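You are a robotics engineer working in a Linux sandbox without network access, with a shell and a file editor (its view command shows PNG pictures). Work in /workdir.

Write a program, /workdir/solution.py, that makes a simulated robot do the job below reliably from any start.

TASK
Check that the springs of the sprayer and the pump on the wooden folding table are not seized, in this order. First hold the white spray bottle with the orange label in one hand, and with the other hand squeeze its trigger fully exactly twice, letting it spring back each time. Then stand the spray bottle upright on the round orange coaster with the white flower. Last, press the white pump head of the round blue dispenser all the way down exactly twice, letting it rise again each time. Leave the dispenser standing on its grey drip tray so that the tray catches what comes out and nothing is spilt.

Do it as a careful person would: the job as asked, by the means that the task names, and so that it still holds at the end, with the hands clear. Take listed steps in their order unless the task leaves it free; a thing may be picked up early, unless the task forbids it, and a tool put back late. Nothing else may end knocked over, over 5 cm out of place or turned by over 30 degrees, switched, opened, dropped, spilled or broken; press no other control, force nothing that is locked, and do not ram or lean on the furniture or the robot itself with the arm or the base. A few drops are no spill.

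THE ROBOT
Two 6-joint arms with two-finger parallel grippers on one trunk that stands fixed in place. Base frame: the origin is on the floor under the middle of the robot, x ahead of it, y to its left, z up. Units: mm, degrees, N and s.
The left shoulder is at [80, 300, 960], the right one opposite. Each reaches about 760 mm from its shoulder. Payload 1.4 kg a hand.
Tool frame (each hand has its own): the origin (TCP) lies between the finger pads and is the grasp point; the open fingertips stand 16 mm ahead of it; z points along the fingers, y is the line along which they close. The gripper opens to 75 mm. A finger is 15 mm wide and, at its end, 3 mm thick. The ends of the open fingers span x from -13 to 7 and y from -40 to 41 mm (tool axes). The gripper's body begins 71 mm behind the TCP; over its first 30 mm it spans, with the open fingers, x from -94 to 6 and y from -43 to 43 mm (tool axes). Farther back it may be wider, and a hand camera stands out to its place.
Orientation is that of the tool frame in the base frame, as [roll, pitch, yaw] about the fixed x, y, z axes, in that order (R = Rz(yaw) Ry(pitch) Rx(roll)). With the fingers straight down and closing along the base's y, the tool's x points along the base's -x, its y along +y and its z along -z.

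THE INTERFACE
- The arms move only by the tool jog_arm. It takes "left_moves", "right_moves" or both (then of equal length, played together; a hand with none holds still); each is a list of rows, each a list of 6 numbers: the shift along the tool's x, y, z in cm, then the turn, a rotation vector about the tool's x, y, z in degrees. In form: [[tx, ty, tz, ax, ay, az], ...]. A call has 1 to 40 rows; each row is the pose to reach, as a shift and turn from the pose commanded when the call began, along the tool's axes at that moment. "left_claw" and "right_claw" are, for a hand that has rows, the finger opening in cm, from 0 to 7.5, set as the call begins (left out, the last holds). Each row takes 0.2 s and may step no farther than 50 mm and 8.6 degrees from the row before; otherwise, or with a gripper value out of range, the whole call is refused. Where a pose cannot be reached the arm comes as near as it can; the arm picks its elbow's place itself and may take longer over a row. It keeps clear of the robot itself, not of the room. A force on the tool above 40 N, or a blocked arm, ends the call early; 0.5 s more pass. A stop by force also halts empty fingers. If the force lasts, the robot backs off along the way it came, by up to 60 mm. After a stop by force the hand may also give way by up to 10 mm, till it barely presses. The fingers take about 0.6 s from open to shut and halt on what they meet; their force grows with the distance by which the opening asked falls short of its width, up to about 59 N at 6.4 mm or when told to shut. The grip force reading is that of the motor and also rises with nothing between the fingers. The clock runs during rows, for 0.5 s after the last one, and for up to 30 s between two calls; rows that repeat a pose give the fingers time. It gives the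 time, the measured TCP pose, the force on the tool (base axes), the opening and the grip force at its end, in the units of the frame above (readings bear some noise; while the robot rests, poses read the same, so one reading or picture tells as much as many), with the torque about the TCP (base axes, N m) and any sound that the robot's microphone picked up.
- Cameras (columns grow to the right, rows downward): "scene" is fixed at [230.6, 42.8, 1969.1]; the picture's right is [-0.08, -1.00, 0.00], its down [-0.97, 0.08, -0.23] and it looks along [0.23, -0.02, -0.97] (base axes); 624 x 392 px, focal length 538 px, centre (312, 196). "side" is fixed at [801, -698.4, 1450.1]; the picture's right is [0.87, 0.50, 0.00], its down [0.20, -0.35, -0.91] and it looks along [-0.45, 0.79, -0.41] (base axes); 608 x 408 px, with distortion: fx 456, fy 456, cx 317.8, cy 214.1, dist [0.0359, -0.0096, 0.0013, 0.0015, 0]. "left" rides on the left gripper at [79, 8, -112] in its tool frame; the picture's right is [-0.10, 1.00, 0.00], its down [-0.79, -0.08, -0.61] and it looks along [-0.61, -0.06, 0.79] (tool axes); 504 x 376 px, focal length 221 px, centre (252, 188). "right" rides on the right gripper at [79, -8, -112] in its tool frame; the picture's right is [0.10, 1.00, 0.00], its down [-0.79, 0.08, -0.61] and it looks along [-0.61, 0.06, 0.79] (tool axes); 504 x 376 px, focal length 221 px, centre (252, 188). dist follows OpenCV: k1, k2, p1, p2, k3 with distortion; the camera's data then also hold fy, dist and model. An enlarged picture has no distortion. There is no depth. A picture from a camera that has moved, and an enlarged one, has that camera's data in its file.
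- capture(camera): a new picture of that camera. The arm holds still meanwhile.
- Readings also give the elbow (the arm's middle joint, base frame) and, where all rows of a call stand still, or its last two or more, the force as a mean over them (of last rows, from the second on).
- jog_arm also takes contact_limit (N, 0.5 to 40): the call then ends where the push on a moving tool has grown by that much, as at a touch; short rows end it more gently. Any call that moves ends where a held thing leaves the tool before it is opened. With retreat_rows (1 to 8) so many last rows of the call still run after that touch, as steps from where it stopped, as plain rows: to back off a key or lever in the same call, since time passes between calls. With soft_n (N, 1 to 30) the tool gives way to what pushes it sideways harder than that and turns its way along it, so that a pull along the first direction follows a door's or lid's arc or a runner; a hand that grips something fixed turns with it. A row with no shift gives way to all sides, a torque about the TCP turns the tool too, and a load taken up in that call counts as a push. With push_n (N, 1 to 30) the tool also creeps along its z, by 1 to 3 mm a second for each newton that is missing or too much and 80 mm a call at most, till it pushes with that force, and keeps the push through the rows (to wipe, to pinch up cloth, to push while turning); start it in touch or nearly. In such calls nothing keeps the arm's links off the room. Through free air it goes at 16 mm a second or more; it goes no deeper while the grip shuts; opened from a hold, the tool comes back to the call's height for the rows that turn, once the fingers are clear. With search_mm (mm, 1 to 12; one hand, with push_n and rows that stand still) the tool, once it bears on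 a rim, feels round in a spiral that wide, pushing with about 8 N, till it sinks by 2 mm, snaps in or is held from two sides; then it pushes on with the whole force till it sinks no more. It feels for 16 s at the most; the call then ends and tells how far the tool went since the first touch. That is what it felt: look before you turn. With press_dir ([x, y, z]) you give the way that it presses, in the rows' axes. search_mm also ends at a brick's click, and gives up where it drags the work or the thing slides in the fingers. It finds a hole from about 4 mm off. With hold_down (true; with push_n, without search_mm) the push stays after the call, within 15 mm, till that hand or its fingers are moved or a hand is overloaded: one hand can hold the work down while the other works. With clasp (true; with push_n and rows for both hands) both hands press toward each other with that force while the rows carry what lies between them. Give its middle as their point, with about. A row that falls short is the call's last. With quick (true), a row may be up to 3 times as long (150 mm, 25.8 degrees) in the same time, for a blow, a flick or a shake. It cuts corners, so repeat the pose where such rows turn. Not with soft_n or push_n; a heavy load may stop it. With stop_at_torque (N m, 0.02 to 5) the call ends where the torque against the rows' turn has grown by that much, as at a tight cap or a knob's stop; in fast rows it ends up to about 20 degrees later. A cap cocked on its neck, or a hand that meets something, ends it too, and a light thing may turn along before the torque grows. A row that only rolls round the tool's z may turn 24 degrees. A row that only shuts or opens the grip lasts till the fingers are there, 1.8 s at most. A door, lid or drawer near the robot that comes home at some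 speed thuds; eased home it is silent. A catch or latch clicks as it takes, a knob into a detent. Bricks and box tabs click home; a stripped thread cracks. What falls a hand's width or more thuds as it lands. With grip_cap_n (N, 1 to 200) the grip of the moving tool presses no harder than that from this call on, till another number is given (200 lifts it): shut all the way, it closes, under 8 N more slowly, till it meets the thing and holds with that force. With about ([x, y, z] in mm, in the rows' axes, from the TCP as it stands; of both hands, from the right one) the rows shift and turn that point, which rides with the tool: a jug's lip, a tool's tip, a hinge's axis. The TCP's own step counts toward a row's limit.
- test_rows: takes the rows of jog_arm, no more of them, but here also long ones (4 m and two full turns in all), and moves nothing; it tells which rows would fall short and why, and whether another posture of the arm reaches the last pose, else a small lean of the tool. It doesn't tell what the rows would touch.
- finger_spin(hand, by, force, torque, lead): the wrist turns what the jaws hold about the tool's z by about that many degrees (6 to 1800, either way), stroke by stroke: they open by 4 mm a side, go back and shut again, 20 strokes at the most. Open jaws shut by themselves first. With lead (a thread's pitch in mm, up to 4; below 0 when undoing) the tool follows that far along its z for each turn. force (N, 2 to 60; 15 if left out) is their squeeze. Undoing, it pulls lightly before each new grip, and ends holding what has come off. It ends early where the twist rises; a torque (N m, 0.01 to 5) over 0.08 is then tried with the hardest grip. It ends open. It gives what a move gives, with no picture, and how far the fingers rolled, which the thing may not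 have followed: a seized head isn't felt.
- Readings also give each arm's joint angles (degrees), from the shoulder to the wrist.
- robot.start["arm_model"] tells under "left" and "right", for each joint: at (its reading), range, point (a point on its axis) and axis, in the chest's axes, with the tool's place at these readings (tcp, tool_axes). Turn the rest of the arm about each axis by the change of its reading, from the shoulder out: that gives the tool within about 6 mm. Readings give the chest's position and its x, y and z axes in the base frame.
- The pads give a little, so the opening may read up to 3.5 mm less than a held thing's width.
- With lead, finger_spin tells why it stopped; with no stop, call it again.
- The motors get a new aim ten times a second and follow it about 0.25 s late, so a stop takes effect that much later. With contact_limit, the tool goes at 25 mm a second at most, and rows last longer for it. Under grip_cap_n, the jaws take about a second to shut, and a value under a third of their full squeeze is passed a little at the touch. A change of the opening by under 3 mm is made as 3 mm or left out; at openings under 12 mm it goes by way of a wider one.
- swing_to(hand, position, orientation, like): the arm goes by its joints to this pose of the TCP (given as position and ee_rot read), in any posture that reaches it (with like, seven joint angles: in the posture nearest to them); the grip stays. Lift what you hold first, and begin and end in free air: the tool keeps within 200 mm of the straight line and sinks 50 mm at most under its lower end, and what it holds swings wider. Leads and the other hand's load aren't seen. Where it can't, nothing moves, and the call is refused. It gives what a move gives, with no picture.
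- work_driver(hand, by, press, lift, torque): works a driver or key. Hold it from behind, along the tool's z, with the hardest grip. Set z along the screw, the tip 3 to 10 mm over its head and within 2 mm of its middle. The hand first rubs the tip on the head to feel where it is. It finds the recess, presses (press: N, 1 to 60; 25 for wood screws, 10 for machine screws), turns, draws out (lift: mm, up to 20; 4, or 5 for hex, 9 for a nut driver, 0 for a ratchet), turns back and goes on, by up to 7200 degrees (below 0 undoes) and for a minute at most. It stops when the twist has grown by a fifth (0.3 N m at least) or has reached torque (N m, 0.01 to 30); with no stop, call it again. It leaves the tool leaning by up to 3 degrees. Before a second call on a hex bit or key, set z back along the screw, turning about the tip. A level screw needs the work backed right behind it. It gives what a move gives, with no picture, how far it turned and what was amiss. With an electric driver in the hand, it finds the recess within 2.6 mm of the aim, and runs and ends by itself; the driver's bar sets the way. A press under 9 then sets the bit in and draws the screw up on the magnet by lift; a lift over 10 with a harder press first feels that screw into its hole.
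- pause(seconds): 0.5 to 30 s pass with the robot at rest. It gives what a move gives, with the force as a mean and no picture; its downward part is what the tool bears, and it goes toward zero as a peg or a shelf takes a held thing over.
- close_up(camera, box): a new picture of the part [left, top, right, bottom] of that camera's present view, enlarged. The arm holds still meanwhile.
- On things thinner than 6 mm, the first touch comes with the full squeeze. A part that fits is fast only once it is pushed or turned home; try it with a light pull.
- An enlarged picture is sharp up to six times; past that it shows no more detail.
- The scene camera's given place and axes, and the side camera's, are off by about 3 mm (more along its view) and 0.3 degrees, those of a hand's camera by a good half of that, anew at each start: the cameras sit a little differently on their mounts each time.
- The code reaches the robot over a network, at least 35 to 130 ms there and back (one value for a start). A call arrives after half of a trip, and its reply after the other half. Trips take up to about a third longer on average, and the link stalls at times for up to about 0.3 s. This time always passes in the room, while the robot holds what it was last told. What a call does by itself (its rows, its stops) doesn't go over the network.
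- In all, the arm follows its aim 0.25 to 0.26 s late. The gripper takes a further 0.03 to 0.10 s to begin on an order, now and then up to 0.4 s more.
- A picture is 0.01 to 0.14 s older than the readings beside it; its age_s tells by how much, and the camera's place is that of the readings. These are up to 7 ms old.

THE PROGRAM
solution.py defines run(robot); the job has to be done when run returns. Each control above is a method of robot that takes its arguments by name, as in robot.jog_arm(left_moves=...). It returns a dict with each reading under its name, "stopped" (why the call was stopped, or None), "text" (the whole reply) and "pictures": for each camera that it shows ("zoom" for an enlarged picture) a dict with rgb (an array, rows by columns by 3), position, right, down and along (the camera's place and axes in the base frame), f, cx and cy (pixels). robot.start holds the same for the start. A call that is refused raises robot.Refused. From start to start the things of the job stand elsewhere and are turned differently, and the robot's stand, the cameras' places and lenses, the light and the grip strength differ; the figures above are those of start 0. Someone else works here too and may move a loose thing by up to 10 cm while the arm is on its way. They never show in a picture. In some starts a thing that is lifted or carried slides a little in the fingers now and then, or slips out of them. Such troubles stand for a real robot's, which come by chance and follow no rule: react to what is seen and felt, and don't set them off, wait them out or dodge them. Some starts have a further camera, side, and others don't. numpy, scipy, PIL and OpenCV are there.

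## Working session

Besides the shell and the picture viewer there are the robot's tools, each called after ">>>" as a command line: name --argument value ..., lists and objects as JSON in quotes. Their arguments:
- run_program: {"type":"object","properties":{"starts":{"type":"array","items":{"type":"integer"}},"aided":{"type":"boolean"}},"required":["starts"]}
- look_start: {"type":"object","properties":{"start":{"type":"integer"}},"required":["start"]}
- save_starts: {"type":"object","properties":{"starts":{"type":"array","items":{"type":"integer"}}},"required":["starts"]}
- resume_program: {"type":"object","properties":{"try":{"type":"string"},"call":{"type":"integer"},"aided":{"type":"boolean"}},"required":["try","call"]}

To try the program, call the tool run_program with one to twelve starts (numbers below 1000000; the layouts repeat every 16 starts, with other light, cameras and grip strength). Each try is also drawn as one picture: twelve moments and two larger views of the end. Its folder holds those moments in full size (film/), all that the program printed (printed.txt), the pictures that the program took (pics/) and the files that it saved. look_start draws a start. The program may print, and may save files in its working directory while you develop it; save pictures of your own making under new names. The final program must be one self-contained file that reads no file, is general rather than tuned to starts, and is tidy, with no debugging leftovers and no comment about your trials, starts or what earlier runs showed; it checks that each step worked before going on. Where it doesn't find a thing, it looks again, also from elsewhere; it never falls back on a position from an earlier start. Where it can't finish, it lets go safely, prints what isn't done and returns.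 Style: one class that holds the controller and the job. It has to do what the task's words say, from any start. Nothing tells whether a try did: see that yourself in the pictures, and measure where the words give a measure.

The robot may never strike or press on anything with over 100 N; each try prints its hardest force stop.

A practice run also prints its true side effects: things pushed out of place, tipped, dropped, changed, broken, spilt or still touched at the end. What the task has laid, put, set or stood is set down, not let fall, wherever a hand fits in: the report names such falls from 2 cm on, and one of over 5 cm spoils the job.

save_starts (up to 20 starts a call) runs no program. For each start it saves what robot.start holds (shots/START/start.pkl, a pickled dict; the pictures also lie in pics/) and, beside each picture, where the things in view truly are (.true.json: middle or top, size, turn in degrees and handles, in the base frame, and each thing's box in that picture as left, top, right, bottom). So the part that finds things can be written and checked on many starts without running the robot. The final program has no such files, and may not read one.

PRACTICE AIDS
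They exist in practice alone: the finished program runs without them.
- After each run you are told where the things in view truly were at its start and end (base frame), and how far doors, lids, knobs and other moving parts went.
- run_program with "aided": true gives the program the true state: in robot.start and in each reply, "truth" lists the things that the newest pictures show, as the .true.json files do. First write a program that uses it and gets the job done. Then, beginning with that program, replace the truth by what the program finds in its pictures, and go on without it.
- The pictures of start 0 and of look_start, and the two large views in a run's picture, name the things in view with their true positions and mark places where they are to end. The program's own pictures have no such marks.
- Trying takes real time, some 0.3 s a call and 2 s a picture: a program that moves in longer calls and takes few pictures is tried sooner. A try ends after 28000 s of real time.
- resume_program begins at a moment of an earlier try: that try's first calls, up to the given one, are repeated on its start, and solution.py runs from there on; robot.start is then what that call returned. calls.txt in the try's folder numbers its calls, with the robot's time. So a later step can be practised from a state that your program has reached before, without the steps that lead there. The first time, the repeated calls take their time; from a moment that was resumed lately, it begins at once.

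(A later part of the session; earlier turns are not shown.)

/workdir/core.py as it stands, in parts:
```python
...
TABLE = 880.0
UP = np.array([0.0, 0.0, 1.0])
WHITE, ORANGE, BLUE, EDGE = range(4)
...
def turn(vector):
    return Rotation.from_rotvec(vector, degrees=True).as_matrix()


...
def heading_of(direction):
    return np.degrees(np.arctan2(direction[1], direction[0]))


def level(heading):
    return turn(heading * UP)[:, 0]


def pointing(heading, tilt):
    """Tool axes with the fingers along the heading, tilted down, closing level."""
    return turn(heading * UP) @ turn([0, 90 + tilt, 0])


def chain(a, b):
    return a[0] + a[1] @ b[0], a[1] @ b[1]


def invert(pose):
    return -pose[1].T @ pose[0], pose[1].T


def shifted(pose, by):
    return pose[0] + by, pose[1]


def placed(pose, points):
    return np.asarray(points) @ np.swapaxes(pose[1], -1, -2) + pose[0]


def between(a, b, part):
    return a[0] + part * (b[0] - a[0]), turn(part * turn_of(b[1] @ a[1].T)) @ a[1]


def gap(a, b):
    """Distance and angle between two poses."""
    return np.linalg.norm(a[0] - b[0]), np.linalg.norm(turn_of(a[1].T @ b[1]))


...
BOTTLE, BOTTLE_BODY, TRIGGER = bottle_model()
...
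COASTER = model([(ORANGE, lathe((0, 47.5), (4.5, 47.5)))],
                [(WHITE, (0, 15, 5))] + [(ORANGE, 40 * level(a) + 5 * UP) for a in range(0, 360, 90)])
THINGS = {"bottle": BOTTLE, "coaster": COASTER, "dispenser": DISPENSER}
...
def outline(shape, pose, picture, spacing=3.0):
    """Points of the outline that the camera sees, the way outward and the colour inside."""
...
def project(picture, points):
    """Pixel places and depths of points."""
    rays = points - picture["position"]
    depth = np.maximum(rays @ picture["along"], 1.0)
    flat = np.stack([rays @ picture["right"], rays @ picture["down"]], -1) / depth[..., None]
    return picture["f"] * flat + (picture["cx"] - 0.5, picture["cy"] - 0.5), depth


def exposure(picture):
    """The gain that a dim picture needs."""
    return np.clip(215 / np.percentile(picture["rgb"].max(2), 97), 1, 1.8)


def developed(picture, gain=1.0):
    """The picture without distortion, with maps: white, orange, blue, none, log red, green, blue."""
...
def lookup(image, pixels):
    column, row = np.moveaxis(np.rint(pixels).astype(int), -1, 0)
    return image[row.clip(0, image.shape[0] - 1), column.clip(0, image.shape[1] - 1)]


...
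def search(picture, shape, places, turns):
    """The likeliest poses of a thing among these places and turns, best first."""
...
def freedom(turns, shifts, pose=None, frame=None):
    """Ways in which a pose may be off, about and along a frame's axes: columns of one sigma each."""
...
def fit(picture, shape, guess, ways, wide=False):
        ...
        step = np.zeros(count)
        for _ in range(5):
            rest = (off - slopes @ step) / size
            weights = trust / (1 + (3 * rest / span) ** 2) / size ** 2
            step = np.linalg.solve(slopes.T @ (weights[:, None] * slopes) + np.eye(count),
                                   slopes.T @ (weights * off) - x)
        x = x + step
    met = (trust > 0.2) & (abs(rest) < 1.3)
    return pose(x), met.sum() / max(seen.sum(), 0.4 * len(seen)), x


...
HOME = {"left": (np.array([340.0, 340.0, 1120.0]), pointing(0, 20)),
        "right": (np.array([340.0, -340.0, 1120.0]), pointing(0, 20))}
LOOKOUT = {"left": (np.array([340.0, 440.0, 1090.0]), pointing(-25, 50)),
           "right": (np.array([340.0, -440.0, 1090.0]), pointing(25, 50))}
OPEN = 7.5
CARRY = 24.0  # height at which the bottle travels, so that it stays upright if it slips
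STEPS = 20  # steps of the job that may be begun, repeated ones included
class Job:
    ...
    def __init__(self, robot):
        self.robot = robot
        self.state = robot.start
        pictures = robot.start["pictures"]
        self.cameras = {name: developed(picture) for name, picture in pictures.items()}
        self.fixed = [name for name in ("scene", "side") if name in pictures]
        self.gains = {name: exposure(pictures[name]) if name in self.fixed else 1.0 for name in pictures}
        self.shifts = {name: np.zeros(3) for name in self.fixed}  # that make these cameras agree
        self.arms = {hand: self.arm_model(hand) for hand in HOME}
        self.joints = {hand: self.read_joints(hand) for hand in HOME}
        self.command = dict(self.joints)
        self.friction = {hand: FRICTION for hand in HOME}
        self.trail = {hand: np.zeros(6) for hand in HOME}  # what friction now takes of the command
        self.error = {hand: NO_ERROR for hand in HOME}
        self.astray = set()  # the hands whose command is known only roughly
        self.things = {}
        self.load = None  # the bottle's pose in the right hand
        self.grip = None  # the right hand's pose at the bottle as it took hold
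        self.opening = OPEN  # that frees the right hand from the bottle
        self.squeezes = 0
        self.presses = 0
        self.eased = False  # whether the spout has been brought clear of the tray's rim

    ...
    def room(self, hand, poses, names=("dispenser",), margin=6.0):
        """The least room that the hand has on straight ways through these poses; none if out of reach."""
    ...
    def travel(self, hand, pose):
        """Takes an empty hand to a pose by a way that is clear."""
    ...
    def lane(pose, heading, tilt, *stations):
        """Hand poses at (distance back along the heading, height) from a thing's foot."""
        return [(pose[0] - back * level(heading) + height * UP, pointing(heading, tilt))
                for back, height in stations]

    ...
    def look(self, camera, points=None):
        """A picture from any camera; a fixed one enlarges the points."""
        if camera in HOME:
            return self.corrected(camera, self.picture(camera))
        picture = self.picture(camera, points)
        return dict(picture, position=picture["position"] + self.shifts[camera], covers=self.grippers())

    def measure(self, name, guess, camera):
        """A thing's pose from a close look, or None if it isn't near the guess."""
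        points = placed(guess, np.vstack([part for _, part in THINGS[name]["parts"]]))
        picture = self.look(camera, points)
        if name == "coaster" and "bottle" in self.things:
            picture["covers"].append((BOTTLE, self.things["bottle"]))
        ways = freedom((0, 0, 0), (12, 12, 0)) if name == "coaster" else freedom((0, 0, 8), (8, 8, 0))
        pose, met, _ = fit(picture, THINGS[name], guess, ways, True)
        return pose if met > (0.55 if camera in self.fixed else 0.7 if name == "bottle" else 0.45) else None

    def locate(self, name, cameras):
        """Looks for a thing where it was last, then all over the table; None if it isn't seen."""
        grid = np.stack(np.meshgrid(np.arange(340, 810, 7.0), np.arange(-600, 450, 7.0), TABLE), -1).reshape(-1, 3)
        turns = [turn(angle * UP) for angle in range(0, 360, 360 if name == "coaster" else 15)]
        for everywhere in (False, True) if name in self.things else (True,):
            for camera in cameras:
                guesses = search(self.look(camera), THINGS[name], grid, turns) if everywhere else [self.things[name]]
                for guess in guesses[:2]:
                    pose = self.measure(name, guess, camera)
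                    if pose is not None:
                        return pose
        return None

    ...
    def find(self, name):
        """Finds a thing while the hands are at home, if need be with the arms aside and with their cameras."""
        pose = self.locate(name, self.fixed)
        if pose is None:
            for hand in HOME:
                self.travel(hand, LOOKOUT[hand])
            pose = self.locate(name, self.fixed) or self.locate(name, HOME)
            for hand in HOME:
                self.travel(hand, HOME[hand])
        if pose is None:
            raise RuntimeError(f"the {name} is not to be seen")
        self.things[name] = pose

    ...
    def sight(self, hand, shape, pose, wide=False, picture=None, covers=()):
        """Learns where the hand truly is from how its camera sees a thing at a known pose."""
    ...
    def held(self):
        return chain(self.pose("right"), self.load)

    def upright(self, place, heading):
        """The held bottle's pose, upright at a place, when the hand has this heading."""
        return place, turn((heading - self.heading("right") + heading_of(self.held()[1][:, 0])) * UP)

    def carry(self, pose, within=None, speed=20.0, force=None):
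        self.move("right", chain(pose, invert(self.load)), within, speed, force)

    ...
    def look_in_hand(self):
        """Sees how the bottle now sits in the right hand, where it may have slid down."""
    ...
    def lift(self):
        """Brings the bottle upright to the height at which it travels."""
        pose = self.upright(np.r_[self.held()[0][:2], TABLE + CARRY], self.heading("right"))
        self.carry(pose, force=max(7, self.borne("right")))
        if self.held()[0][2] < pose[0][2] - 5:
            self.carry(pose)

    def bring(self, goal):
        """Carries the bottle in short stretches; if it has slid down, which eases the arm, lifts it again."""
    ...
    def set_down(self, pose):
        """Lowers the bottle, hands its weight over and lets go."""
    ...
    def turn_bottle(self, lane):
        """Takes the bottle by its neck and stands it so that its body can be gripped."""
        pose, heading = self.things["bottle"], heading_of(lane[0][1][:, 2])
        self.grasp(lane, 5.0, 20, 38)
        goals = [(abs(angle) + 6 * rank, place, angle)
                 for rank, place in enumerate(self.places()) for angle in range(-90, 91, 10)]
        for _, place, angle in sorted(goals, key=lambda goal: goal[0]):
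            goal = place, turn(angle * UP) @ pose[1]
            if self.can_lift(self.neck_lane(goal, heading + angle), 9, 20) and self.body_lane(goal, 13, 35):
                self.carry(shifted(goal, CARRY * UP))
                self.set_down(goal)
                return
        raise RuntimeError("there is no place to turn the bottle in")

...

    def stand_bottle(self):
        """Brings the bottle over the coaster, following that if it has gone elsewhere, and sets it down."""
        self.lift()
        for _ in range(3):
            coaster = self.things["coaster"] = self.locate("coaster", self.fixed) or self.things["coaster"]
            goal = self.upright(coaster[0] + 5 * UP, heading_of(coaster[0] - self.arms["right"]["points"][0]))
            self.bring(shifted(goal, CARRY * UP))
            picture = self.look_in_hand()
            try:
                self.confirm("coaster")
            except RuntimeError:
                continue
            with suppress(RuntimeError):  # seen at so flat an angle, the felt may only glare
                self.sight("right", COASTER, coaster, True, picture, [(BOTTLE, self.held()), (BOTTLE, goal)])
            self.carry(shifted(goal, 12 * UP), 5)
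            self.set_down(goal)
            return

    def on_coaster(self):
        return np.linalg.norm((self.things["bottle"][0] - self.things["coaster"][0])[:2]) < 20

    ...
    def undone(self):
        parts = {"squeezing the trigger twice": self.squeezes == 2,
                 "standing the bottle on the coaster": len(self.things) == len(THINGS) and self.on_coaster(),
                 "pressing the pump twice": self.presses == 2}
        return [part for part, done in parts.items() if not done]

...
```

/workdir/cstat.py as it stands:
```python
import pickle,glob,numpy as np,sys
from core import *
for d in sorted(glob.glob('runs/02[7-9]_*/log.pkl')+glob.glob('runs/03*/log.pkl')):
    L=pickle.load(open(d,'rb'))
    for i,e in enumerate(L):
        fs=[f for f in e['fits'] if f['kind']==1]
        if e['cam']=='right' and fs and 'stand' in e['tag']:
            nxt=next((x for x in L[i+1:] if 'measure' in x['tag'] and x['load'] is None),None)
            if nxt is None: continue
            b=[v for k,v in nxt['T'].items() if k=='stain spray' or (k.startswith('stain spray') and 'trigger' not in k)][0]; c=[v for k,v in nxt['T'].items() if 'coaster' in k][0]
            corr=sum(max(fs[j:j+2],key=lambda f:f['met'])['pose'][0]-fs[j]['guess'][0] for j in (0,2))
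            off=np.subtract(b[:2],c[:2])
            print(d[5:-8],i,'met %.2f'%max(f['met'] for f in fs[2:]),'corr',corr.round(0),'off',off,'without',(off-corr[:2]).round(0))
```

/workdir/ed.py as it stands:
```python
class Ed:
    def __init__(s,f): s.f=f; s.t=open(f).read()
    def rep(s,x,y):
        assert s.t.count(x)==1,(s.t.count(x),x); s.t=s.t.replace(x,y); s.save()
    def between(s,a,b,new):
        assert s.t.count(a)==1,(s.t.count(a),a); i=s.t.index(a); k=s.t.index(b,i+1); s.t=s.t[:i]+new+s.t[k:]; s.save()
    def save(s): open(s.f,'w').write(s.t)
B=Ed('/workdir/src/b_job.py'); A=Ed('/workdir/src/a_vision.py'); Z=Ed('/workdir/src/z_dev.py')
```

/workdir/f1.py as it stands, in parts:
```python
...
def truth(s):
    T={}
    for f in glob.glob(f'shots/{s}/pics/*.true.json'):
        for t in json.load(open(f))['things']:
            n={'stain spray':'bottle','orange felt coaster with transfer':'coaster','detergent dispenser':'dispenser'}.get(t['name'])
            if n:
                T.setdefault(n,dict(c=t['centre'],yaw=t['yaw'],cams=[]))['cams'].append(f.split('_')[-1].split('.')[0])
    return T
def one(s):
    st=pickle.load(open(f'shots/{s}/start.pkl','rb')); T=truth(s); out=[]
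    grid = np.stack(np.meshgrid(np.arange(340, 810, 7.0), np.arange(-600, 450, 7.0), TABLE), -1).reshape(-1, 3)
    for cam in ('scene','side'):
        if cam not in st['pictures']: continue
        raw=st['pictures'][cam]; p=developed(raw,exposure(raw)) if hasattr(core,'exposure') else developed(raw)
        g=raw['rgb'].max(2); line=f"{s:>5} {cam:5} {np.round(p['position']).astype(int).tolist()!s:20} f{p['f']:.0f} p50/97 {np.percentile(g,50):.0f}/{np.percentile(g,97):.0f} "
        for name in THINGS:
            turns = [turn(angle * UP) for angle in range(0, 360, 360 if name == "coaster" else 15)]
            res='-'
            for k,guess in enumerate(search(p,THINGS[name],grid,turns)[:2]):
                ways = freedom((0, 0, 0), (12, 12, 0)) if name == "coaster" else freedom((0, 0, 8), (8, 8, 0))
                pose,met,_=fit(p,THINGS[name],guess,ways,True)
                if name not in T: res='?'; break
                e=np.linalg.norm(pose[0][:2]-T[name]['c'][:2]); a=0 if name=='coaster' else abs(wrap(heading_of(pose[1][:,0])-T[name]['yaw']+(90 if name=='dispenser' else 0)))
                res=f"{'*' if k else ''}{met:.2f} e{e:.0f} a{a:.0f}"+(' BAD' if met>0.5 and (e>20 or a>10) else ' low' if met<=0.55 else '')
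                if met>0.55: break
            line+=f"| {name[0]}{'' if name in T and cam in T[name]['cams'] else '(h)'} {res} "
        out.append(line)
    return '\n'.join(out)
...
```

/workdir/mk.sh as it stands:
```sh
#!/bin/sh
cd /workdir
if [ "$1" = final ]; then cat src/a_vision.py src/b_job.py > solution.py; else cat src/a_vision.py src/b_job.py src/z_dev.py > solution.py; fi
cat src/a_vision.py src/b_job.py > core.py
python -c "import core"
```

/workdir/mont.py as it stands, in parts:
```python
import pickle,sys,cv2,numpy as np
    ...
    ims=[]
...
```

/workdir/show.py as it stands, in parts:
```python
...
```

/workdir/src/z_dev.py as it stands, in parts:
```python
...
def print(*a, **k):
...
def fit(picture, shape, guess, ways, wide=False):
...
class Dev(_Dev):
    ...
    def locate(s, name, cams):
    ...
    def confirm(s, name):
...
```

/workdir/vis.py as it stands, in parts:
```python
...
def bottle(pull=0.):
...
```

```bash
cd /workdir && python cstat.py | cut -c1-130; python show.py '035_start30001' '[33,34,37,41,42,47]' 3 640
```

```text
028_start18 35 met 0.75 corr [ 6. -5. -2.] off [ 4. -1.] without [-2.  4.]
028_start24 28 met 0.89 corr [ 8.  1. -2.] off [1. 1.] without [-7. -0.]
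028_start29 22 met 0.90 corr [ 5. -1. -3.] off [ 1. -1.] without [-4.  0.]
029_start18 36 met 0.77 corr [ 6. -6. -3.] off [1. 0.] without [-5.  6.]
029_start23 29 met 0.43 corr [ 1. -4.  4.] off [ 52. 245.] without [ 51. 249.]
029_start23 37 met 0.82 corr [ 3. -5. -2.] off [3. 1.] without [-0.  6.]
029_start24 28 met 0.77 corr [ 5. -0. -2.] off [0. 1.] without [-5.  1.]
030_start1008 23 met 0.53 corr [7. 4. 0.] off [2. 3.] without [-5. -1.]
030_start2001 42 met 0.73 corr [ 5. -5.  2.] off [-2.  0.] without [-7.  5.]
030_start3010 23 met 0.57 corr [ 8. -6.  2.] off [1. 1.] without [-7.  7.]
030_start4003 23 met 0.82 corr [ 7. -7. -3.] off [ 5. -8.] without [-2. -1.]
030_start5012 24 met 0.52 corr [ 9. -5. -5.] off [11.  0.] without [2. 5.]
030_start7014 26 met 0.17 corr [ 2. -0.  1.] off [ -4. 185.] without [ -6. 185.]
030_start7014 42 met 0.57 corr [ 8. -5. -2.] off [2. 1.] without [-6.  6.]
030_start8007 23 met 0.82 corr [4. 0. 3.] off [1. 0.] without [-3. -0.]
```

View /workdir/pics/a.png

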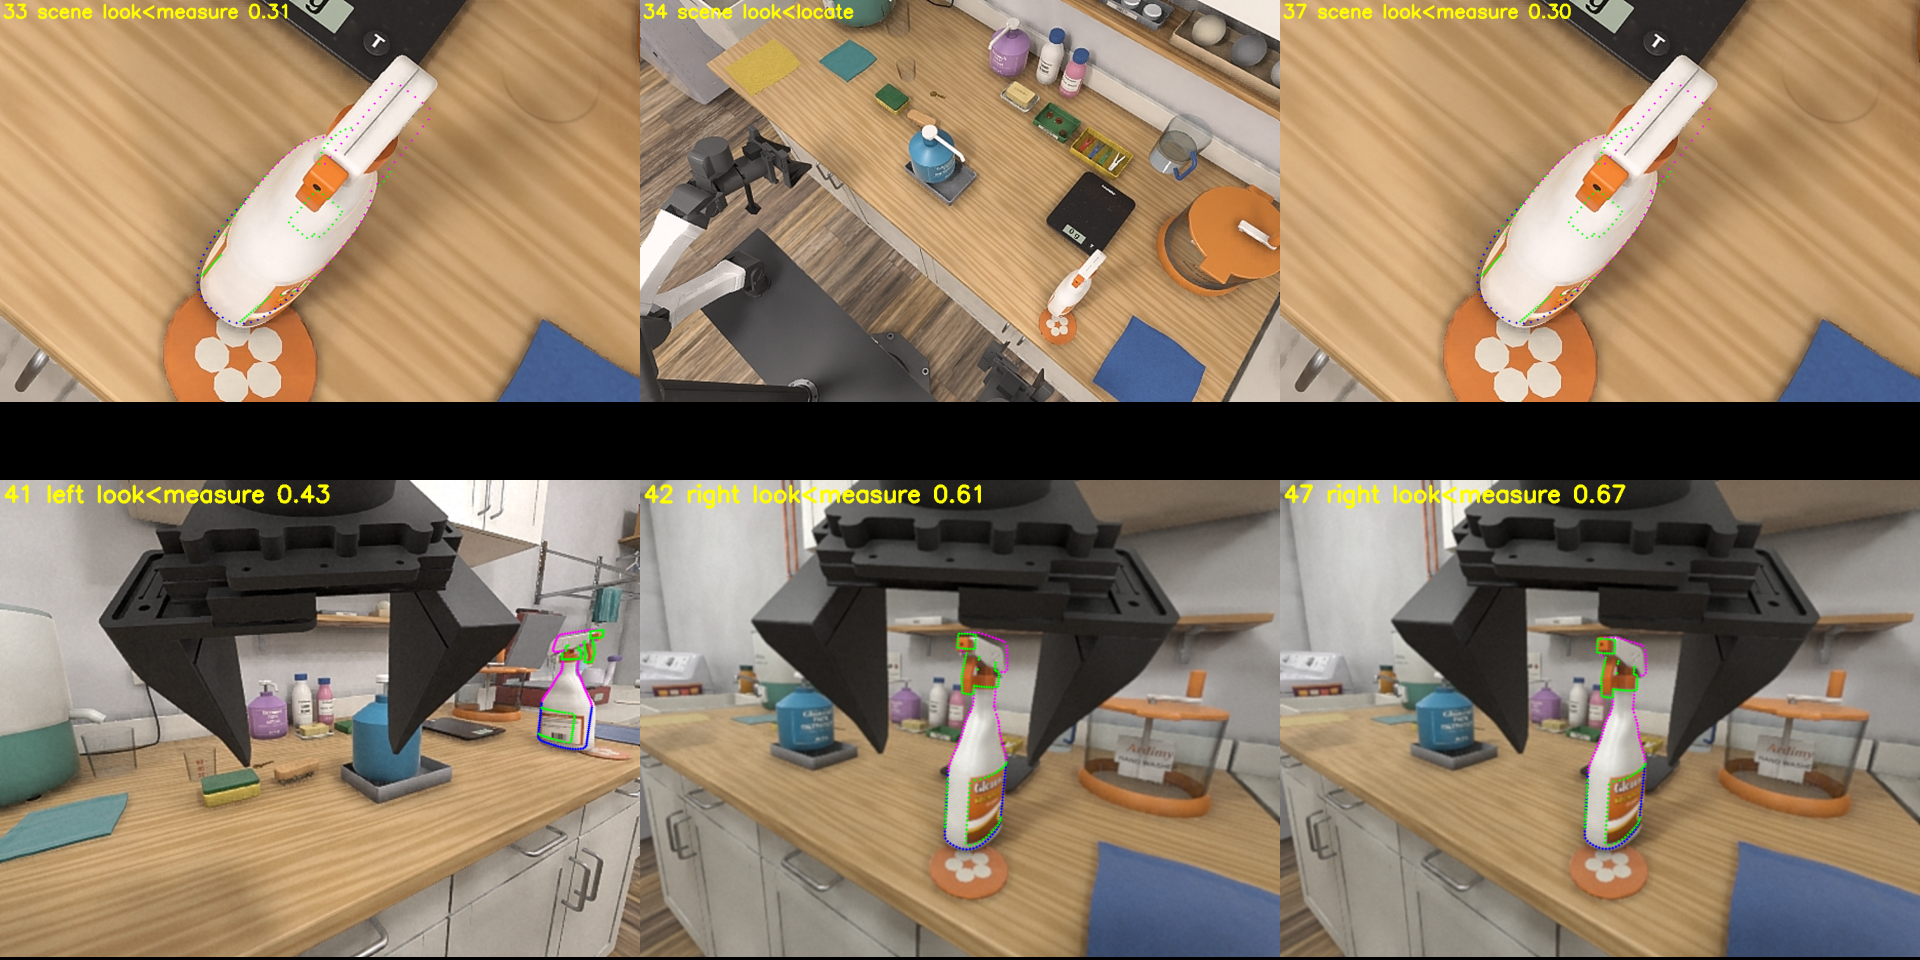

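```bash
cd /workdir && grep -n -E "measure met|CLEAR|!!!" runs/035_start30005/dev.txt | head -32 | cut -c1-110; python show.py '035_start30005' '[6,7,8,9,14,15]' 3 640
```

```text
9:      fit#1 measure met 0.86 d [-1.0, 1.7, 0.0] [0.0, 0.0, 5.9] |x| 0.8
11:=== CLEAR
12:      fit#3 measure met 0.87 d [-1.0, 1.7, 0.0] [0.0, 0.0, 5.9] |x| 0.8
15:      fit#6 measure met 0.57 d [0.2, 3.7, 0.0] [0.0, 0.0, 0.0] |x| 0.3
18:      fit#8 measure met 0.52 d [-1.1, 0.4, 0.0] [0.0, 0.0, 0.1] |x| 0.1
19:      fit#9 measure met 0.34 d [6.0, 6.5, 0.0] [0.0, 0.0, -2.9] |x| 1.2
22:      fit#11 measure met 0.52 d [-1.2, 0.6, 0.0] [0.0, 0.0, 0.1] |x| 0.2
23:      fit#12 measure met 0.36 d [6.0, -0.5, 0.0] [0.0, 0.0, -2.9] |x| 0.8
24:      fit#14 measure met 0.80 d [-3.8, 5.1, 0.0] [0.0, 0.0, 5.8] |x| 1.1
27:!!! FAKE bottle [-8.1, -43.6, 0.0] 1 
30:      fit#15 measure met 0.84 d [8.1, 43.6, 0.0] [0.0, 0.0, -1.0] |x| 5.5
31:!!! Trying again: the bottle has been moved.
32:=== CLEAR
34:      fit#16 measure met 0.87 d [0.1, -0.0, 0.0] [0.0, 0.0, -0.1] |x| 0.0
35:      fit#17 measure met 0.62 d [0.0, 0.1, 0.0] [0.0, 0.0, 0.0] |x| 0.0
36:      fit#18 measure met 0.34 d [-4.3, -12.4, 0.0] [0.0, 0.0, 5.7] |x| 1.8
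37:      fit#20 measure met 0.50 d [-1.1, 0.4, 0.0] [0.0, 0.0, 0.1] |x| 0.2
38:      fit#21 measure met 0.35 d [6.0, -0.6, 0.0] [0.0, 0.0, -3.5] |x| 0.9
41:      fit#22 measure met 0.33 d [-4.3, -11.9, 0.0] [0.0, 0.0, 5.5] |x| 1.7
42:      fit#24 measure met 0.52 d [-1.1, 0.6, 0.0] [0.0, 0.0, 0.1] |x| 0.2
43:      fit#25 measure met 0.39 d [5.9, 6.8, 0.0] [0.0, 0.0, -3.0] |x| 1.2
44:      fit#26 measure met 0.82 d [-0.3, 0.2, 0.0] [0.0, 0.0, 5.5] |x| 0.7
49:      fit#27 measure met 0.85 d [-0.0, 0.0, 0.0] [0.0, 0.0, -0.0] |x| 0.0
166:      fit#44 measure met 0.58 d [-0.0, 0.0, 0.0] [0.0, 0.0, 0.0] |x| 0.0
167:!!! FAKE coaster [-32.8, -39.2, 0.0] 0 
179:      fit#46 measure met 0.00 d [0.0, 0.0, 0.0] [0.0, 0.0, 0.0] |x| 0.0
180:      fit#48 measure met 0.60 d [0.1, 3.6, 0.0] [0.0, 0.0, 0.0] |x| 0.3
181:      fit#49 measure met 0.66 d [-0.0, -0.0, 0.0] [0.0, 0.0, 0.0] |x| 0.0
187:      fit#51 measure met 0.78 d [0.1, 0.2, 0.0] [0.0, 0.0, 0.0] |x| 0.0
201:=== CLEAR
204:      fit#52 measure met 0.75 d [1.4, 6.4, 0.0] [0.0, 0.0, 3.0] |x| 0.9
205:      fit#53 measure met 0.86 d [0.1, 0.1, 0.0] [0.0, 0.0, 0.0] |x| 0.0
```

View /workdir/pics/a.png

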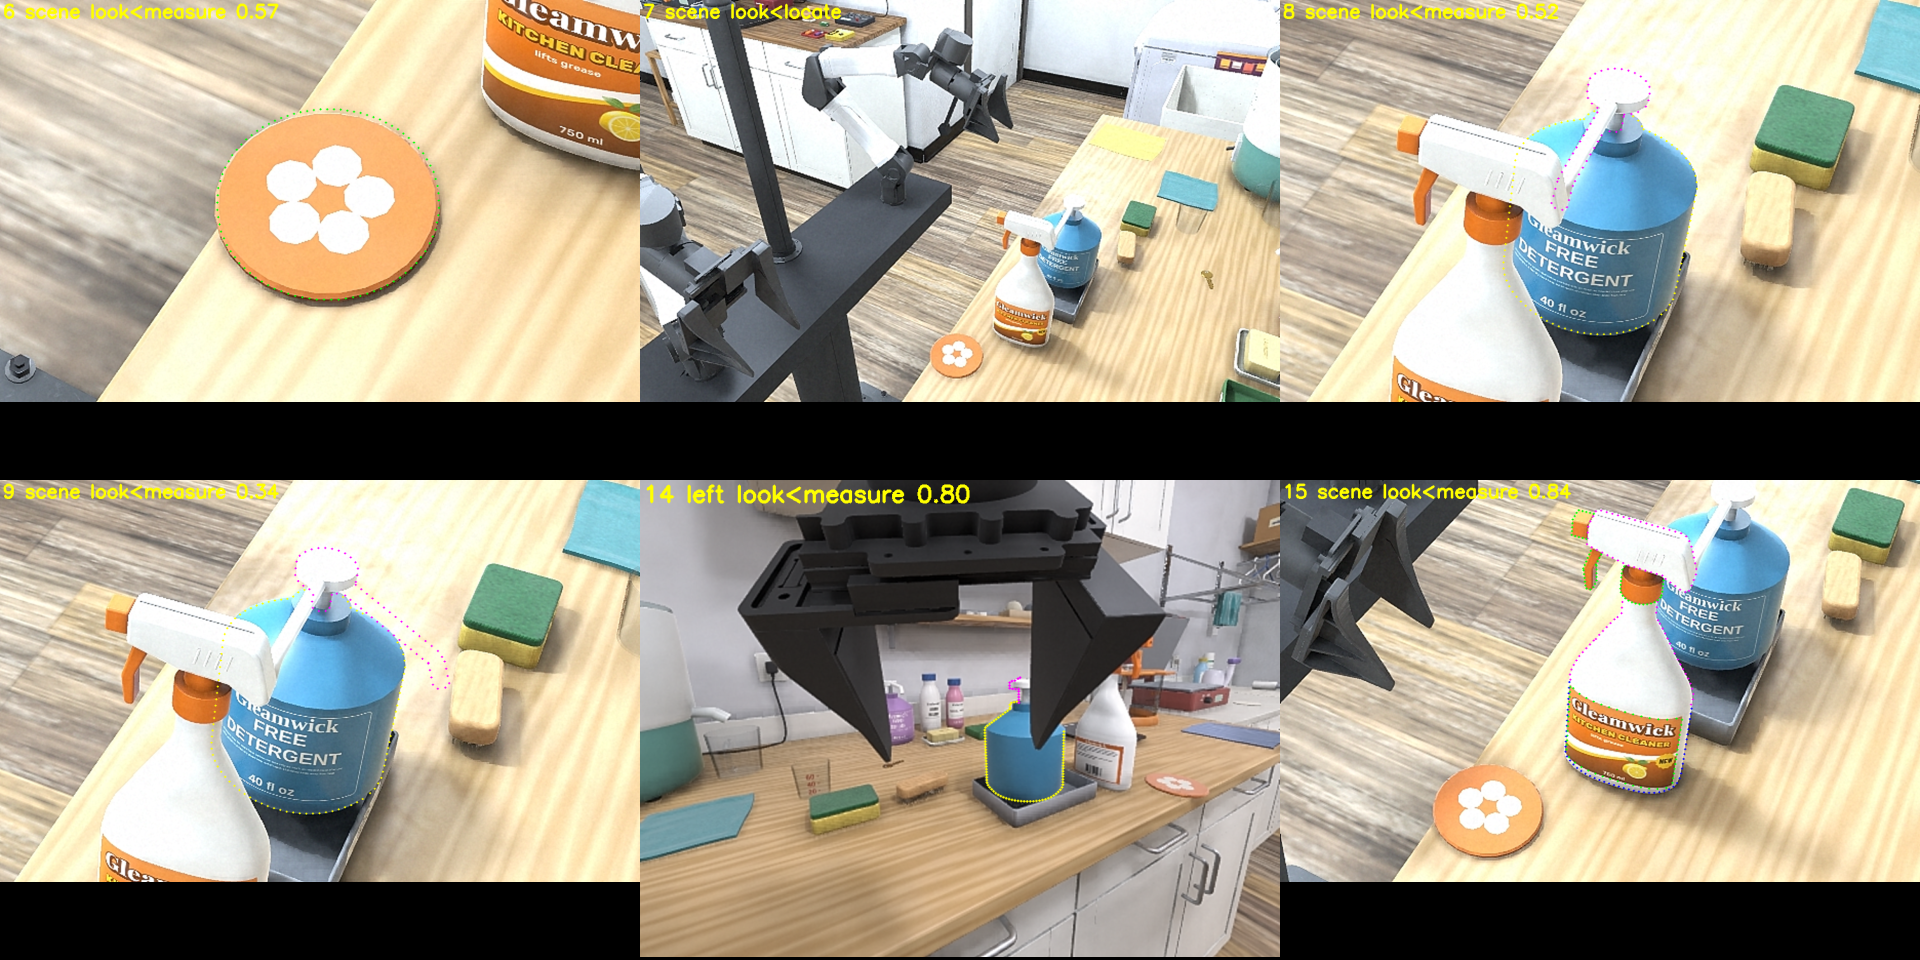

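```bash
cd /workdir && cat > e4.py <<'E'
from ed import *
B.between('''        points = placed(guess, np.vstack([part for _, part in THINGS[name]["parts"]]))''','    def locate(self','''        picture = self.look(camera, placed(guess, np.vstack([part for _, part in THINGS[name]["parts"]])))
        picture["covers"] += [(THINGS[other], pose) for other, pose in self.things.items()
                              if other not in (name, "coaster")]
        for turns, shifts in LEEWAY[name]:
            pose, met, _ = fit(picture, THINGS[name], guess, freedom(turns, shifts), True)
            if met > LEAST_FIT[name][camera in HOME]:
                return pose
        return None

''')
B.rep('''OPEN = 7.5
''','''# By how much a thing may be off its guess (turns, shifts); the bottle may lean on the coaster's edge.
LEEWAY = {"bottle": [((0, 0, 8), (8, 8, 0)), ((2.5, 2.5, 8), (8, 8, 0))],
          "coaster": [((0, 0, 0), (12, 12, 0))],
          "dispenser": [((0, 0, 8), (8, 8, 0))]}
# The share of its outline that has to be met in a fixed camera and in a hand's camera.
LEAST_FIT = {"bottle": (0.55, 0.65), "coaster": (0.45, 0.45), "dispenser": (0.55, 0.5)}
OPEN = 7.5
''')
B.rep("return [(pose[0] - back * level(heading) + height * UP, pointing(heading, tilt))","return [(placed(pose, height * UP) - back * level(heading), pointing(heading, tilt))")
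B.rep('''                self.travel(hand, LOOKOUT[hand])
''','''                self.travel(hand, LOOKOUT[hand])
                if name != "bottle":
                    with suppress(RuntimeError):
                        self.sight(hand, BOTTLE, self.things["bottle"], wide=True)
''')
B.between('    def stand_bottle(self):','    def on_coaster(self):','''    def see_coaster(self):
        """Where the coaster is now; if the arm hides it, looks again with the hand turned about the bottle."""
        pose, aside = self.locate("coaster", self.fixed), self.upright(self.held()[0], 0)
        if pose is None and self.room("right", [self.pose("right"), chain(aside, invert(self.load))], margin=6) > 15:
            self.bring(aside)
            pose = self.locate("coaster", self.fixed)
        self.things["coaster"] = pose or self.things["coaster"]
        return self.things["coaster"]

    def stand_bottle(self):
        """Brings the bottle over the coaster, following that if it has gone elsewhere, and sets it down."""
        self.lift()
        coaster = self.see_coaster()
        for _ in range(3):
            goal = self.upright(coaster[0] + 5 * UP, heading_of(coaster[0] - self.arms["right"]["points"][0]))
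            self.bring(shifted(goal, CARRY * UP))
            picture = self.look_in_hand()
            try:
                self.confirm("coaster")
            except RuntimeError:
                coaster = self.things["coaster"]
                continue
            with suppress(RuntimeError):  # seen at so flat an angle, the felt may only glare
                self.sight("right", COASTER, coaster, False, picture, [(BOTTLE, self.held()), (BOTTLE, goal)])
            self.carry(shifted(goal, 12 * UP), 5)
            self.set_down(goal)
            return

''')
E
python e4.py && cp z_dev_plain.py src/z_dev.py && ./mk.sh && cat > cs2.py <<'E'
import pickle,glob,numpy as np,sys
from core import *
for d in sorted(glob.glob('runs/03[14]_*/log.pkl')):
    L=pickle.load(open(d,'rb'))
    for i,e in enumerate(L):
        fs=[f for f in e['fits'] if f['kind']==1]
        if e['cam']=='right' and fs:
            if 'stand' not in e['tag']: continue
            print(d[5:-8],i,[(round(f['met'],2),(f['pose'][0]-f['guess'][0]).round(0).tolist(),len(f['px'])) for f in fs])
E
python cs2.py | cut -c1-220; sed -n '/def sight/,/def enter/p' src/b_job.py
```

```text
    def sight(self, hand, shape, pose, wide=False, picture=None, covers=()):
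        """Learns where the hand truly is from how its camera sees a thing at a known pose."""
        picture, before = picture or self.picture(hand), self.error[hand]
        for scale in (1.0, 0.3) if wide else (0.3,):
            sigma = scale * np.r_[np.full(6, 2.0), np.full(3, 7.0)]
            tool, slopes = self.forward(hand, self.joints[hand] + self.error[hand][:6])
            slopes[3:] += np.radians(np.cross(slopes[:3].T, pose[0] - tool[0])).T
            ways = -np.c_[slopes, np.eye(6)[:, 3:]] * sigma
            fits = [fit(self.corrected(hand, picture, covers), shape, pose, ways, far) for far in (False, True)]
            _, met, gone = max(fits, key=lambda found: found[1])
            self.error[hand] = self.error[hand] + sigma * gone
        if met < 0.5:
            self.error[hand] = before
            raise RuntimeError(f"the {hand} hand does not see what it is going to")
        return self.corrected(hand, picture)

    def enter(self, hand, shape, pose, lane):
```

```bash
cd /workdir && cat > e5.py <<'E'
from ed import *
A.rep("met.sum() / max(seen.sum(), 0.4 * len(seen)), x","met.sum() / max(seen.sum(), 0.4 * len(seen), 25), x")
B.rep("goal = place, turn(angle * UP) @ pose[1]","goal = place, turn((angle + heading_of(pose[1][:, 0])) * UP)")
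B.rep('''        self.presses = 0
''','''        self.stood = False  # whether the bottle has been seen on the coaster
        self.presses = 0
''')
B.rep('''    def on_coaster(self):
        return np.linalg.norm((self.things["bottle"][0] - self.things["coaster"][0])[:2]) < 20
''','''    def on_coaster(self):
        return "coaster" in self.things and gap(self.things["bottle"], self.things["coaster"])[0] < 20
''')
B.rep('''len(self.things) == len(THINGS) and self.on_coaster(),''','''self.stood,''')
B.rep('''        for name in THINGS:
            self.find(name)
        if self.squeezes < 2 or not self.on_coaster():''','''        self.stood = False
        self.find("bottle")
        if self.on_coaster():  # the bottle may hide it
            self.things["coaster"] = self.locate("coaster", self.fixed) or self.things["coaster"]
        else:
            self.find("coaster")
        self.stood = self.on_coaster()
        self.find("dispenser")
        if self.squeezes < 2 or not self.stood:''')
E
python e5.py && ./mk.sh && cat > f2.py <<'E'
from f1 import *
def one(s):
    st=pickle.load(open(f'shots/{s}/start.pkl','rb')); T=truth(s); out=[]
    grid = np.stack(np.meshgrid(np.arange(340, 810, 7.0), np.arange(-600, 450, 7.0), TABLE), -1).reshape(-1, 3)
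    for cam in st['pictures']:
        raw=st['pictures'][cam]; p=developed(raw,exposure(raw) if cam in('scene','side') else 1)
        if 'coaster' not in T: continue
        for k,guess in enumerate(search(p,COASTER,grid,[np.eye(3)])[:4]):
            pose,met,_=fit(p,COASTER,guess,freedom((0, 0, 0), (12, 12, 0)),True)
            e=np.linalg.norm(pose[0][:2]-T['coaster']['c'][:2])
            if e>35 and met>0.3: out.append(f"{s} {cam} k{k} {met:.2f} e{e:.0f} {pose[0].round()}")
    return out
if __name__=='__main__':
    with Pool(2) as P:
        for r in P.imap(one,sorted(map(int,os.listdir('shots')))):
            for l in r: print(l,flush=True)
E
python f2.py
```

```text
0 side k1 0.43 e441 [498. 348. 880.]
3 side k1 0.33 e222 [ 442. -556.  880.]
7 scene k1 0.44 e558 [657. 192. 880.]
7 side k2 0.48 e382 [506.  53. 880.]
8 side k0 0.32 e179 [565. -73. 880.]
8 side k1 0.47 e228 [622. -26. 880.]
13 side k1 0.45 e382 [597. 112. 880.]
20003 side k1 0.52 e772 [340. 367. 880.]
20005 side k2 0.37 e247 [461. 167. 880.]
20005 side k3 0.36 e246 [462. 166. 880.]
20007 scene k1 0.47 e534 [707. 141. 880.]
20007 side k2 0.52 e751 [504. 424. 880.]
20011 side k0 0.38 e199 [ 479. -110.  880.]
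20011 side k1 0.46 e351 [ 388. -554.  880.]
20013 right k0 0.36 e441 [ 827. -579.  880.]
20013 side k1 0.48 e373 [644.  90. 880.]
20018 side k1 0.48 e402 [628.  12. 880.]
20020 scene k1 0.52 e227 [ 752. -245.  880.]
20020 scene k2 0.51 e227 [ 752. -245.  880.]
20020 scene k3 0.48 e197 [575. -42. 880.]
20020 side k1 0.45 e709 [332. 450. 880.]
20021 side k0 0.44 e216 [495. 133. 880.]
20022 side k1 0.39 e373 [567. 123. 880.]
20023 scene k2 0.85 e331 [499.   2. 880.]
20023 scene k3 0.42 e618 [457. 294. 880.]
20023 side k0 0.52 e407 [514.  77. 880.]
20024 scene k1 0.33 e571 [631. 319. 880.]
20024 side k0 0.39 e104 [ 575. -148.  880.]
20024 side k1 0.40 e103 [ 575. -148.  880.]
20027 side k0 0.39 e202 [ 459. -124.  880.]
20031 side k1 0.40 e634 [290. 327. 880.]
20038 side k1 0.58 e682 [562. 432. 880.]
```

```bash
cd /workdir && cat > cs3.py <<'E'
import pickle,glob,numpy as np,sys
from core import *
rows=[]
for d in sorted(glob.glob('runs/03[145]_*/log.pkl')):
    L=pickle.load(open(d,'rb')); seen=set()
    for i,e in enumerate(L):
        for f in e['fits']:
            if f['kind']!=1 or 'measure' not in e['tag']: continue
            c=[v for k,v in e['T'].items() if 'coaster' in k]
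            if not c: continue
            err=np.linalg.norm(f['pose'][0][:2]-c[0][:2])
            key=(e['cam'],round(f['met'],1),round(err/10),len(f['px'])//10)
            if key in seen or f['met']<0.25: continue
            seen.add(key)
            p=developed(e['pic']); p.update(f['cam']); pts,ways,_=outline(COASTER,f['pose'],p)
            if len(pts)<8: continue
            o=lambda k:lookup(p['maps'],project(p,placed(f['pose'],pts+k*ways))[0])[:,ORANGE].mean()
            if err>30 or f['met']<0.7 or o(-4)<0.8: print(d[5:-8],i,e['cam'],'met %.2f err %.0f n %d in %.2f out %.2f'%(f['met'],err,len(pts),o(-4),o(5)))
E
python cs3.py
```

```text
031_start6005 49 scene met 0.62 err 2 n 24 in 0.25 out 0.02
031_start6005 49 scene met 0.38 err 7 n 45 in 0.00 out 0.00
031_start6005 49 scene met 0.67 err 2 n 45 in 0.00 out 0.00
031_start6005 51 scene met 0.64 err 2 n 59 in 0.58 out 0.00
031_start6005 68 scene met 0.66 err 2 n 59 in 0.58 out 0.00
031_start7014 36 scene met 0.86 err 5 n 77 in 0.76 out 0.00
031_start9016 3 scene met 0.67 err 8 n 91 in 1.00 out 0.00
031_start9016 10 scene met 0.65 err 8 n 91 in 1.00 out 0.00
031_start9016 37 scene met 0.50 err 5 n 49 in 0.00 out 0.00
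031_start9016 37 scene met 0.71 err 2 n 48 in 0.00 out 0.00
031_start9016 37 scene met 0.66 err 9 n 49 in 0.00 out 0.00
031_start9017 23 scene met 0.78 err 7 n 55 in 0.78 out 0.00
031_start9017 25 scene met 0.81 err 12 n 27 in 0.00 out 0.00
031_start9017 25 scene met 0.81 err 7 n 43 in 0.00 out 0.13
031_start9017 27 scene met 0.91 err 7 n 43 in 0.80 out 0.00
031_start9018 28 scene met 0.35 err 1 n 96 in 0.30 out 0.00
031_start9018 29 side met 0.93 err 3 n 45 in 0.79 out 0.00
031_start9018 31 scene met 0.73 err 2 n 38 in 0.00 out 0.17
031_start9018 31 scene met 0.77 err 2 n 37 in 0.00 out 0.18
031_start9018 31 scene met 0.77 err 3 n 46 in 0.00 out 0.14
031_start9018 33 scene met 0.69 err 1 n 51 in 0.66 out 0.00
031_start9018 50 scene met 0.75 err 1 n 52 in 0.65 out 0.00
031_start9019 9 right met 0.58 err 20 n 78 in 0.60 out 0.06
031_start9019 27 right met 0.50 err 20 n 78 in 0.60 out 0.06
031_start9019 77 side met 0.83 err 5 n 75 in 0.71 out 0.00
031_start9019 97 side met 0.85 err 5 n 75 in 0.72 out 0.00
031_start9019 99 scene met 0.37 err 8 n 47 in 0.02 out 0.02
031_start9019 99 scene met 0.46 err 6 n 49 in 0.10 out 0.10
031_start9020 31 scene met 0.25 err 3 n 56 in 0.12 out 0.00
031_start9020 32 side met 0.93 err 3 n 74 in 0.69 out 0.00
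031_start9020 34 scene met 0.75 err 2 n 46 in 0.00 out 0.01
031_start9020 34 scene met 0.71 err 3 n 47 in 0.00 out 0.01
031_start9021 22 scene met 0.31 err 5 n 97 in 0.28 out 0.00
031_start9021 25 scene met 0.60 err 6 n 44 in 0.00 out 0.00
031_start9021 25 scene met 0.60 err 2 n 44 in 0.00 out 0.00
031_start9022 29 scene met 0.82 err 8 n 65 in 0.79 out 0.00
031_start9022 32 side met 0.79 err 8 n 56 in 0.77 out 0.00
031_start9022 37 side met 0.82 err 8 n 47 in 0.76 out 0.00
031_start9022 37 side met 0.64 err 7 n 43 in 0.00 out 0.00
031_start9022 39 scene met 0.85 err 7 n 72 in 0.77 out 0.00
031_start9022 54 scene met 0.90 err 7 n 72 in 0.77 out 0.00
031_start9023 22 scene met 0.77 err 7 n 31 in 0.52 out 0.00
031_start9023 24 scene met 0.76 err 12 n 46 in 0.00 out 0.00
031_start9023 24 scene met 0.71 err 12 n 47 in 0.00 out 0.00
031_start9023 26 scene met 0.74 err 7 n 50 in 0.68 out 0.00
034_start20007 30 scene met 0.83 err 4 n 34 in 0.00 out 0.00
034_start20007 30 scene met 0.72 err 2 n 45 in 0.00 out 0.00
034_start20007 32 scene met 0.98 err 2 n 52 in 0.74 out 0.04
034_start20011 27 scene met 0.42 err 8 n 33 in 0.44 out 0.00
034_start20011 30 scene met 0.31 err 9 n 49 in 0.02 out 0.01
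034_start20011 30 scene met 0.40 err 9 n 49 in 0.02 out 0.00
034_start20011 30 scene met 0.35 err 10 n 50 in 0.02 out 0.01
034_start20015 7 scene met 0.67 err 1 n 81 in 0.99 out 0.00
034_start20020 26 scene met 0.76 err 4 n 52 in 0.70 out 0.00
034_start20020 28 scene met 0.52 err 3 n 48 in 0.20 out 0.13
034_start20020 28 scene met 0.74 err 7 n 47 in 0.23 out 0.13
034_start20020 28 scene met 0.62 err 4 n 48 in 0.20 out 0.11
034_start20020 30 scene met 0.84 err 3 n 45 in 0.78 out 0.00
034_start20023 13 scene met 0.57 err 3 n 84 in 0.71 out 0.00
034_start20023 34 scene met 0.65 err 4 n 46 in 0.00 out 0.00
034_start20024 35 scene met 0.62 err 18 n 45 in 0.00 out 0.00
034_start20024 35 scene met 0.70 err 6 n 47 in 0.00 out 0.00
034_start20027 29 scene met 0.36 err 11 n 49 in 0.00 out 0.00
034_start20027 29 scene met 0.59 err 20 n 47 in 0.00 out 0.00
034_start20027 29 scene met 0.45 err 7 n 50 in 0.00 out 0.00
034_start20027 31 scene met 0.91 err 7 n 33 in 0.78 out 0.01
034_start6005 28 side met 0.80 err 10 n 78 in 0.51 out 0.00
034_start6005 30 scene met 0.30 err 41 n 30 in 0.07 out 0.01
034_start6005 31 side met 0.88 err 8 n 50 in 0.71 out 0.00
034_start6005 31 side met 0.53 err 7 n 47 in 0.31 out 0.27
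034_start6005 31 side met 0.56 err 8 n 45 in 0.14 out 0.23
034_start7014 29 side met 0.76 err 8 n 54 in 0.80 out 0.06
034_start7014 29 side met 0.48 err 5 n 47 in 0.29 out 0.25
034_start7014 29 side met 0.48 err 5 n 47 in 0.30 out 0.25
034_start7014 31 scene met 0.86 err 5 n 76 in 0.75 out 0.00
034_start7014 46 scene met 0.83 err 5 n 77 in 0.74 out 0.00
034_start9019 8 side met 0.91 err 9 n 75 in 0.73 out 0.00
034_start9019 37 scene met 0.71 err 15 n 46 in 0.00 out 0.00
034_start9019 37 scene met 0.61 err 91 n 69 in 0.01 out 0.06
034_start9019 37 scene met 0.47 err 9 n 48 in 0.00 out 0.00
034_start9019 39 scene met 0.78 err 4 n 37 in 0.78 out 0.02
034_start9019 58 scene met 0.86 err 5 n 37 in 0.77 out 0.02
035_start30000 39 scene met 0.84 err 7 n 73 in 0.74 out 0.01
035_start30003 30 scene met 0.55 err 12 n 80 in 0.55 out 0.00
035_start30003 33 scene met 0.80 err 18 n 45 in 0.00 out 0.00
035_start30003 33 scene met 0.77 err 13 n 47 in 0.00 out 0.00
035_start30003 35 scene met 0.85 err 13 n 54 in 0.67 out 0.00
035_start30003 41 scene met 0.81 err 13 n 54 in 0.67 out 0.00
035_start30004 30 scene met 0.37 err 10 n 47 in 0.34 out 0.00
035_start30004 33 scene met 0.57 err 11 n 48 in 0.01 out 0.00
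035_start30004 35 scene met 0.92 err 10 n 52 in 0.73 out 0.00
035_start30005 6 scene met 0.57 err 7 n 91 in 0.36 out 0.00
035_start30005 48 scene met 0.60 err 7 n 58 in 0.57 out 0.00
035_start30005 49 scene met 0.66 err 7 n 58 in 0.58 out 0.00
035_start30005 51 scene met 0.49 err 12 n 46 in 0.00 out 0.00
035_start30005 51 scene met 0.72 err 7 n 45 in 0.00 out 0.00
035_start30006 30 scene met 0.69 err 6 n 65 in 0.73 out 0.00
035_start30006 35 scene met 0.65 err 3 n 46 in 0.30 out 0.26
035_start30006 35 scene met 0.67 err 5 n 45 in 0.31 out 0.27
035_start30006 35 scene met 0.61 err 5 n 45 in 0.31 out 0.27
035_start30009 46 scene met 0.99 err 6 n 74 in 0.76 out 0.01
```

```bash
cd /workdir && sed -i 's/"coaster": (0.45, 0.45)/"coaster": (0.5, 0.45)/' src/b_job.py && cat >> src/z_dev.py <<'E'
_Dev = Dev
class Dev(_Dev):
    def __init__(s, robot):
        robot.start['pictures'].pop('side', None)
        super().__init__(robot)
E
./mk.sh && for s in shots/*; do ls $s/pics | grep -c side.png; done | sort | uniq -c
```

```text
     56 1
```

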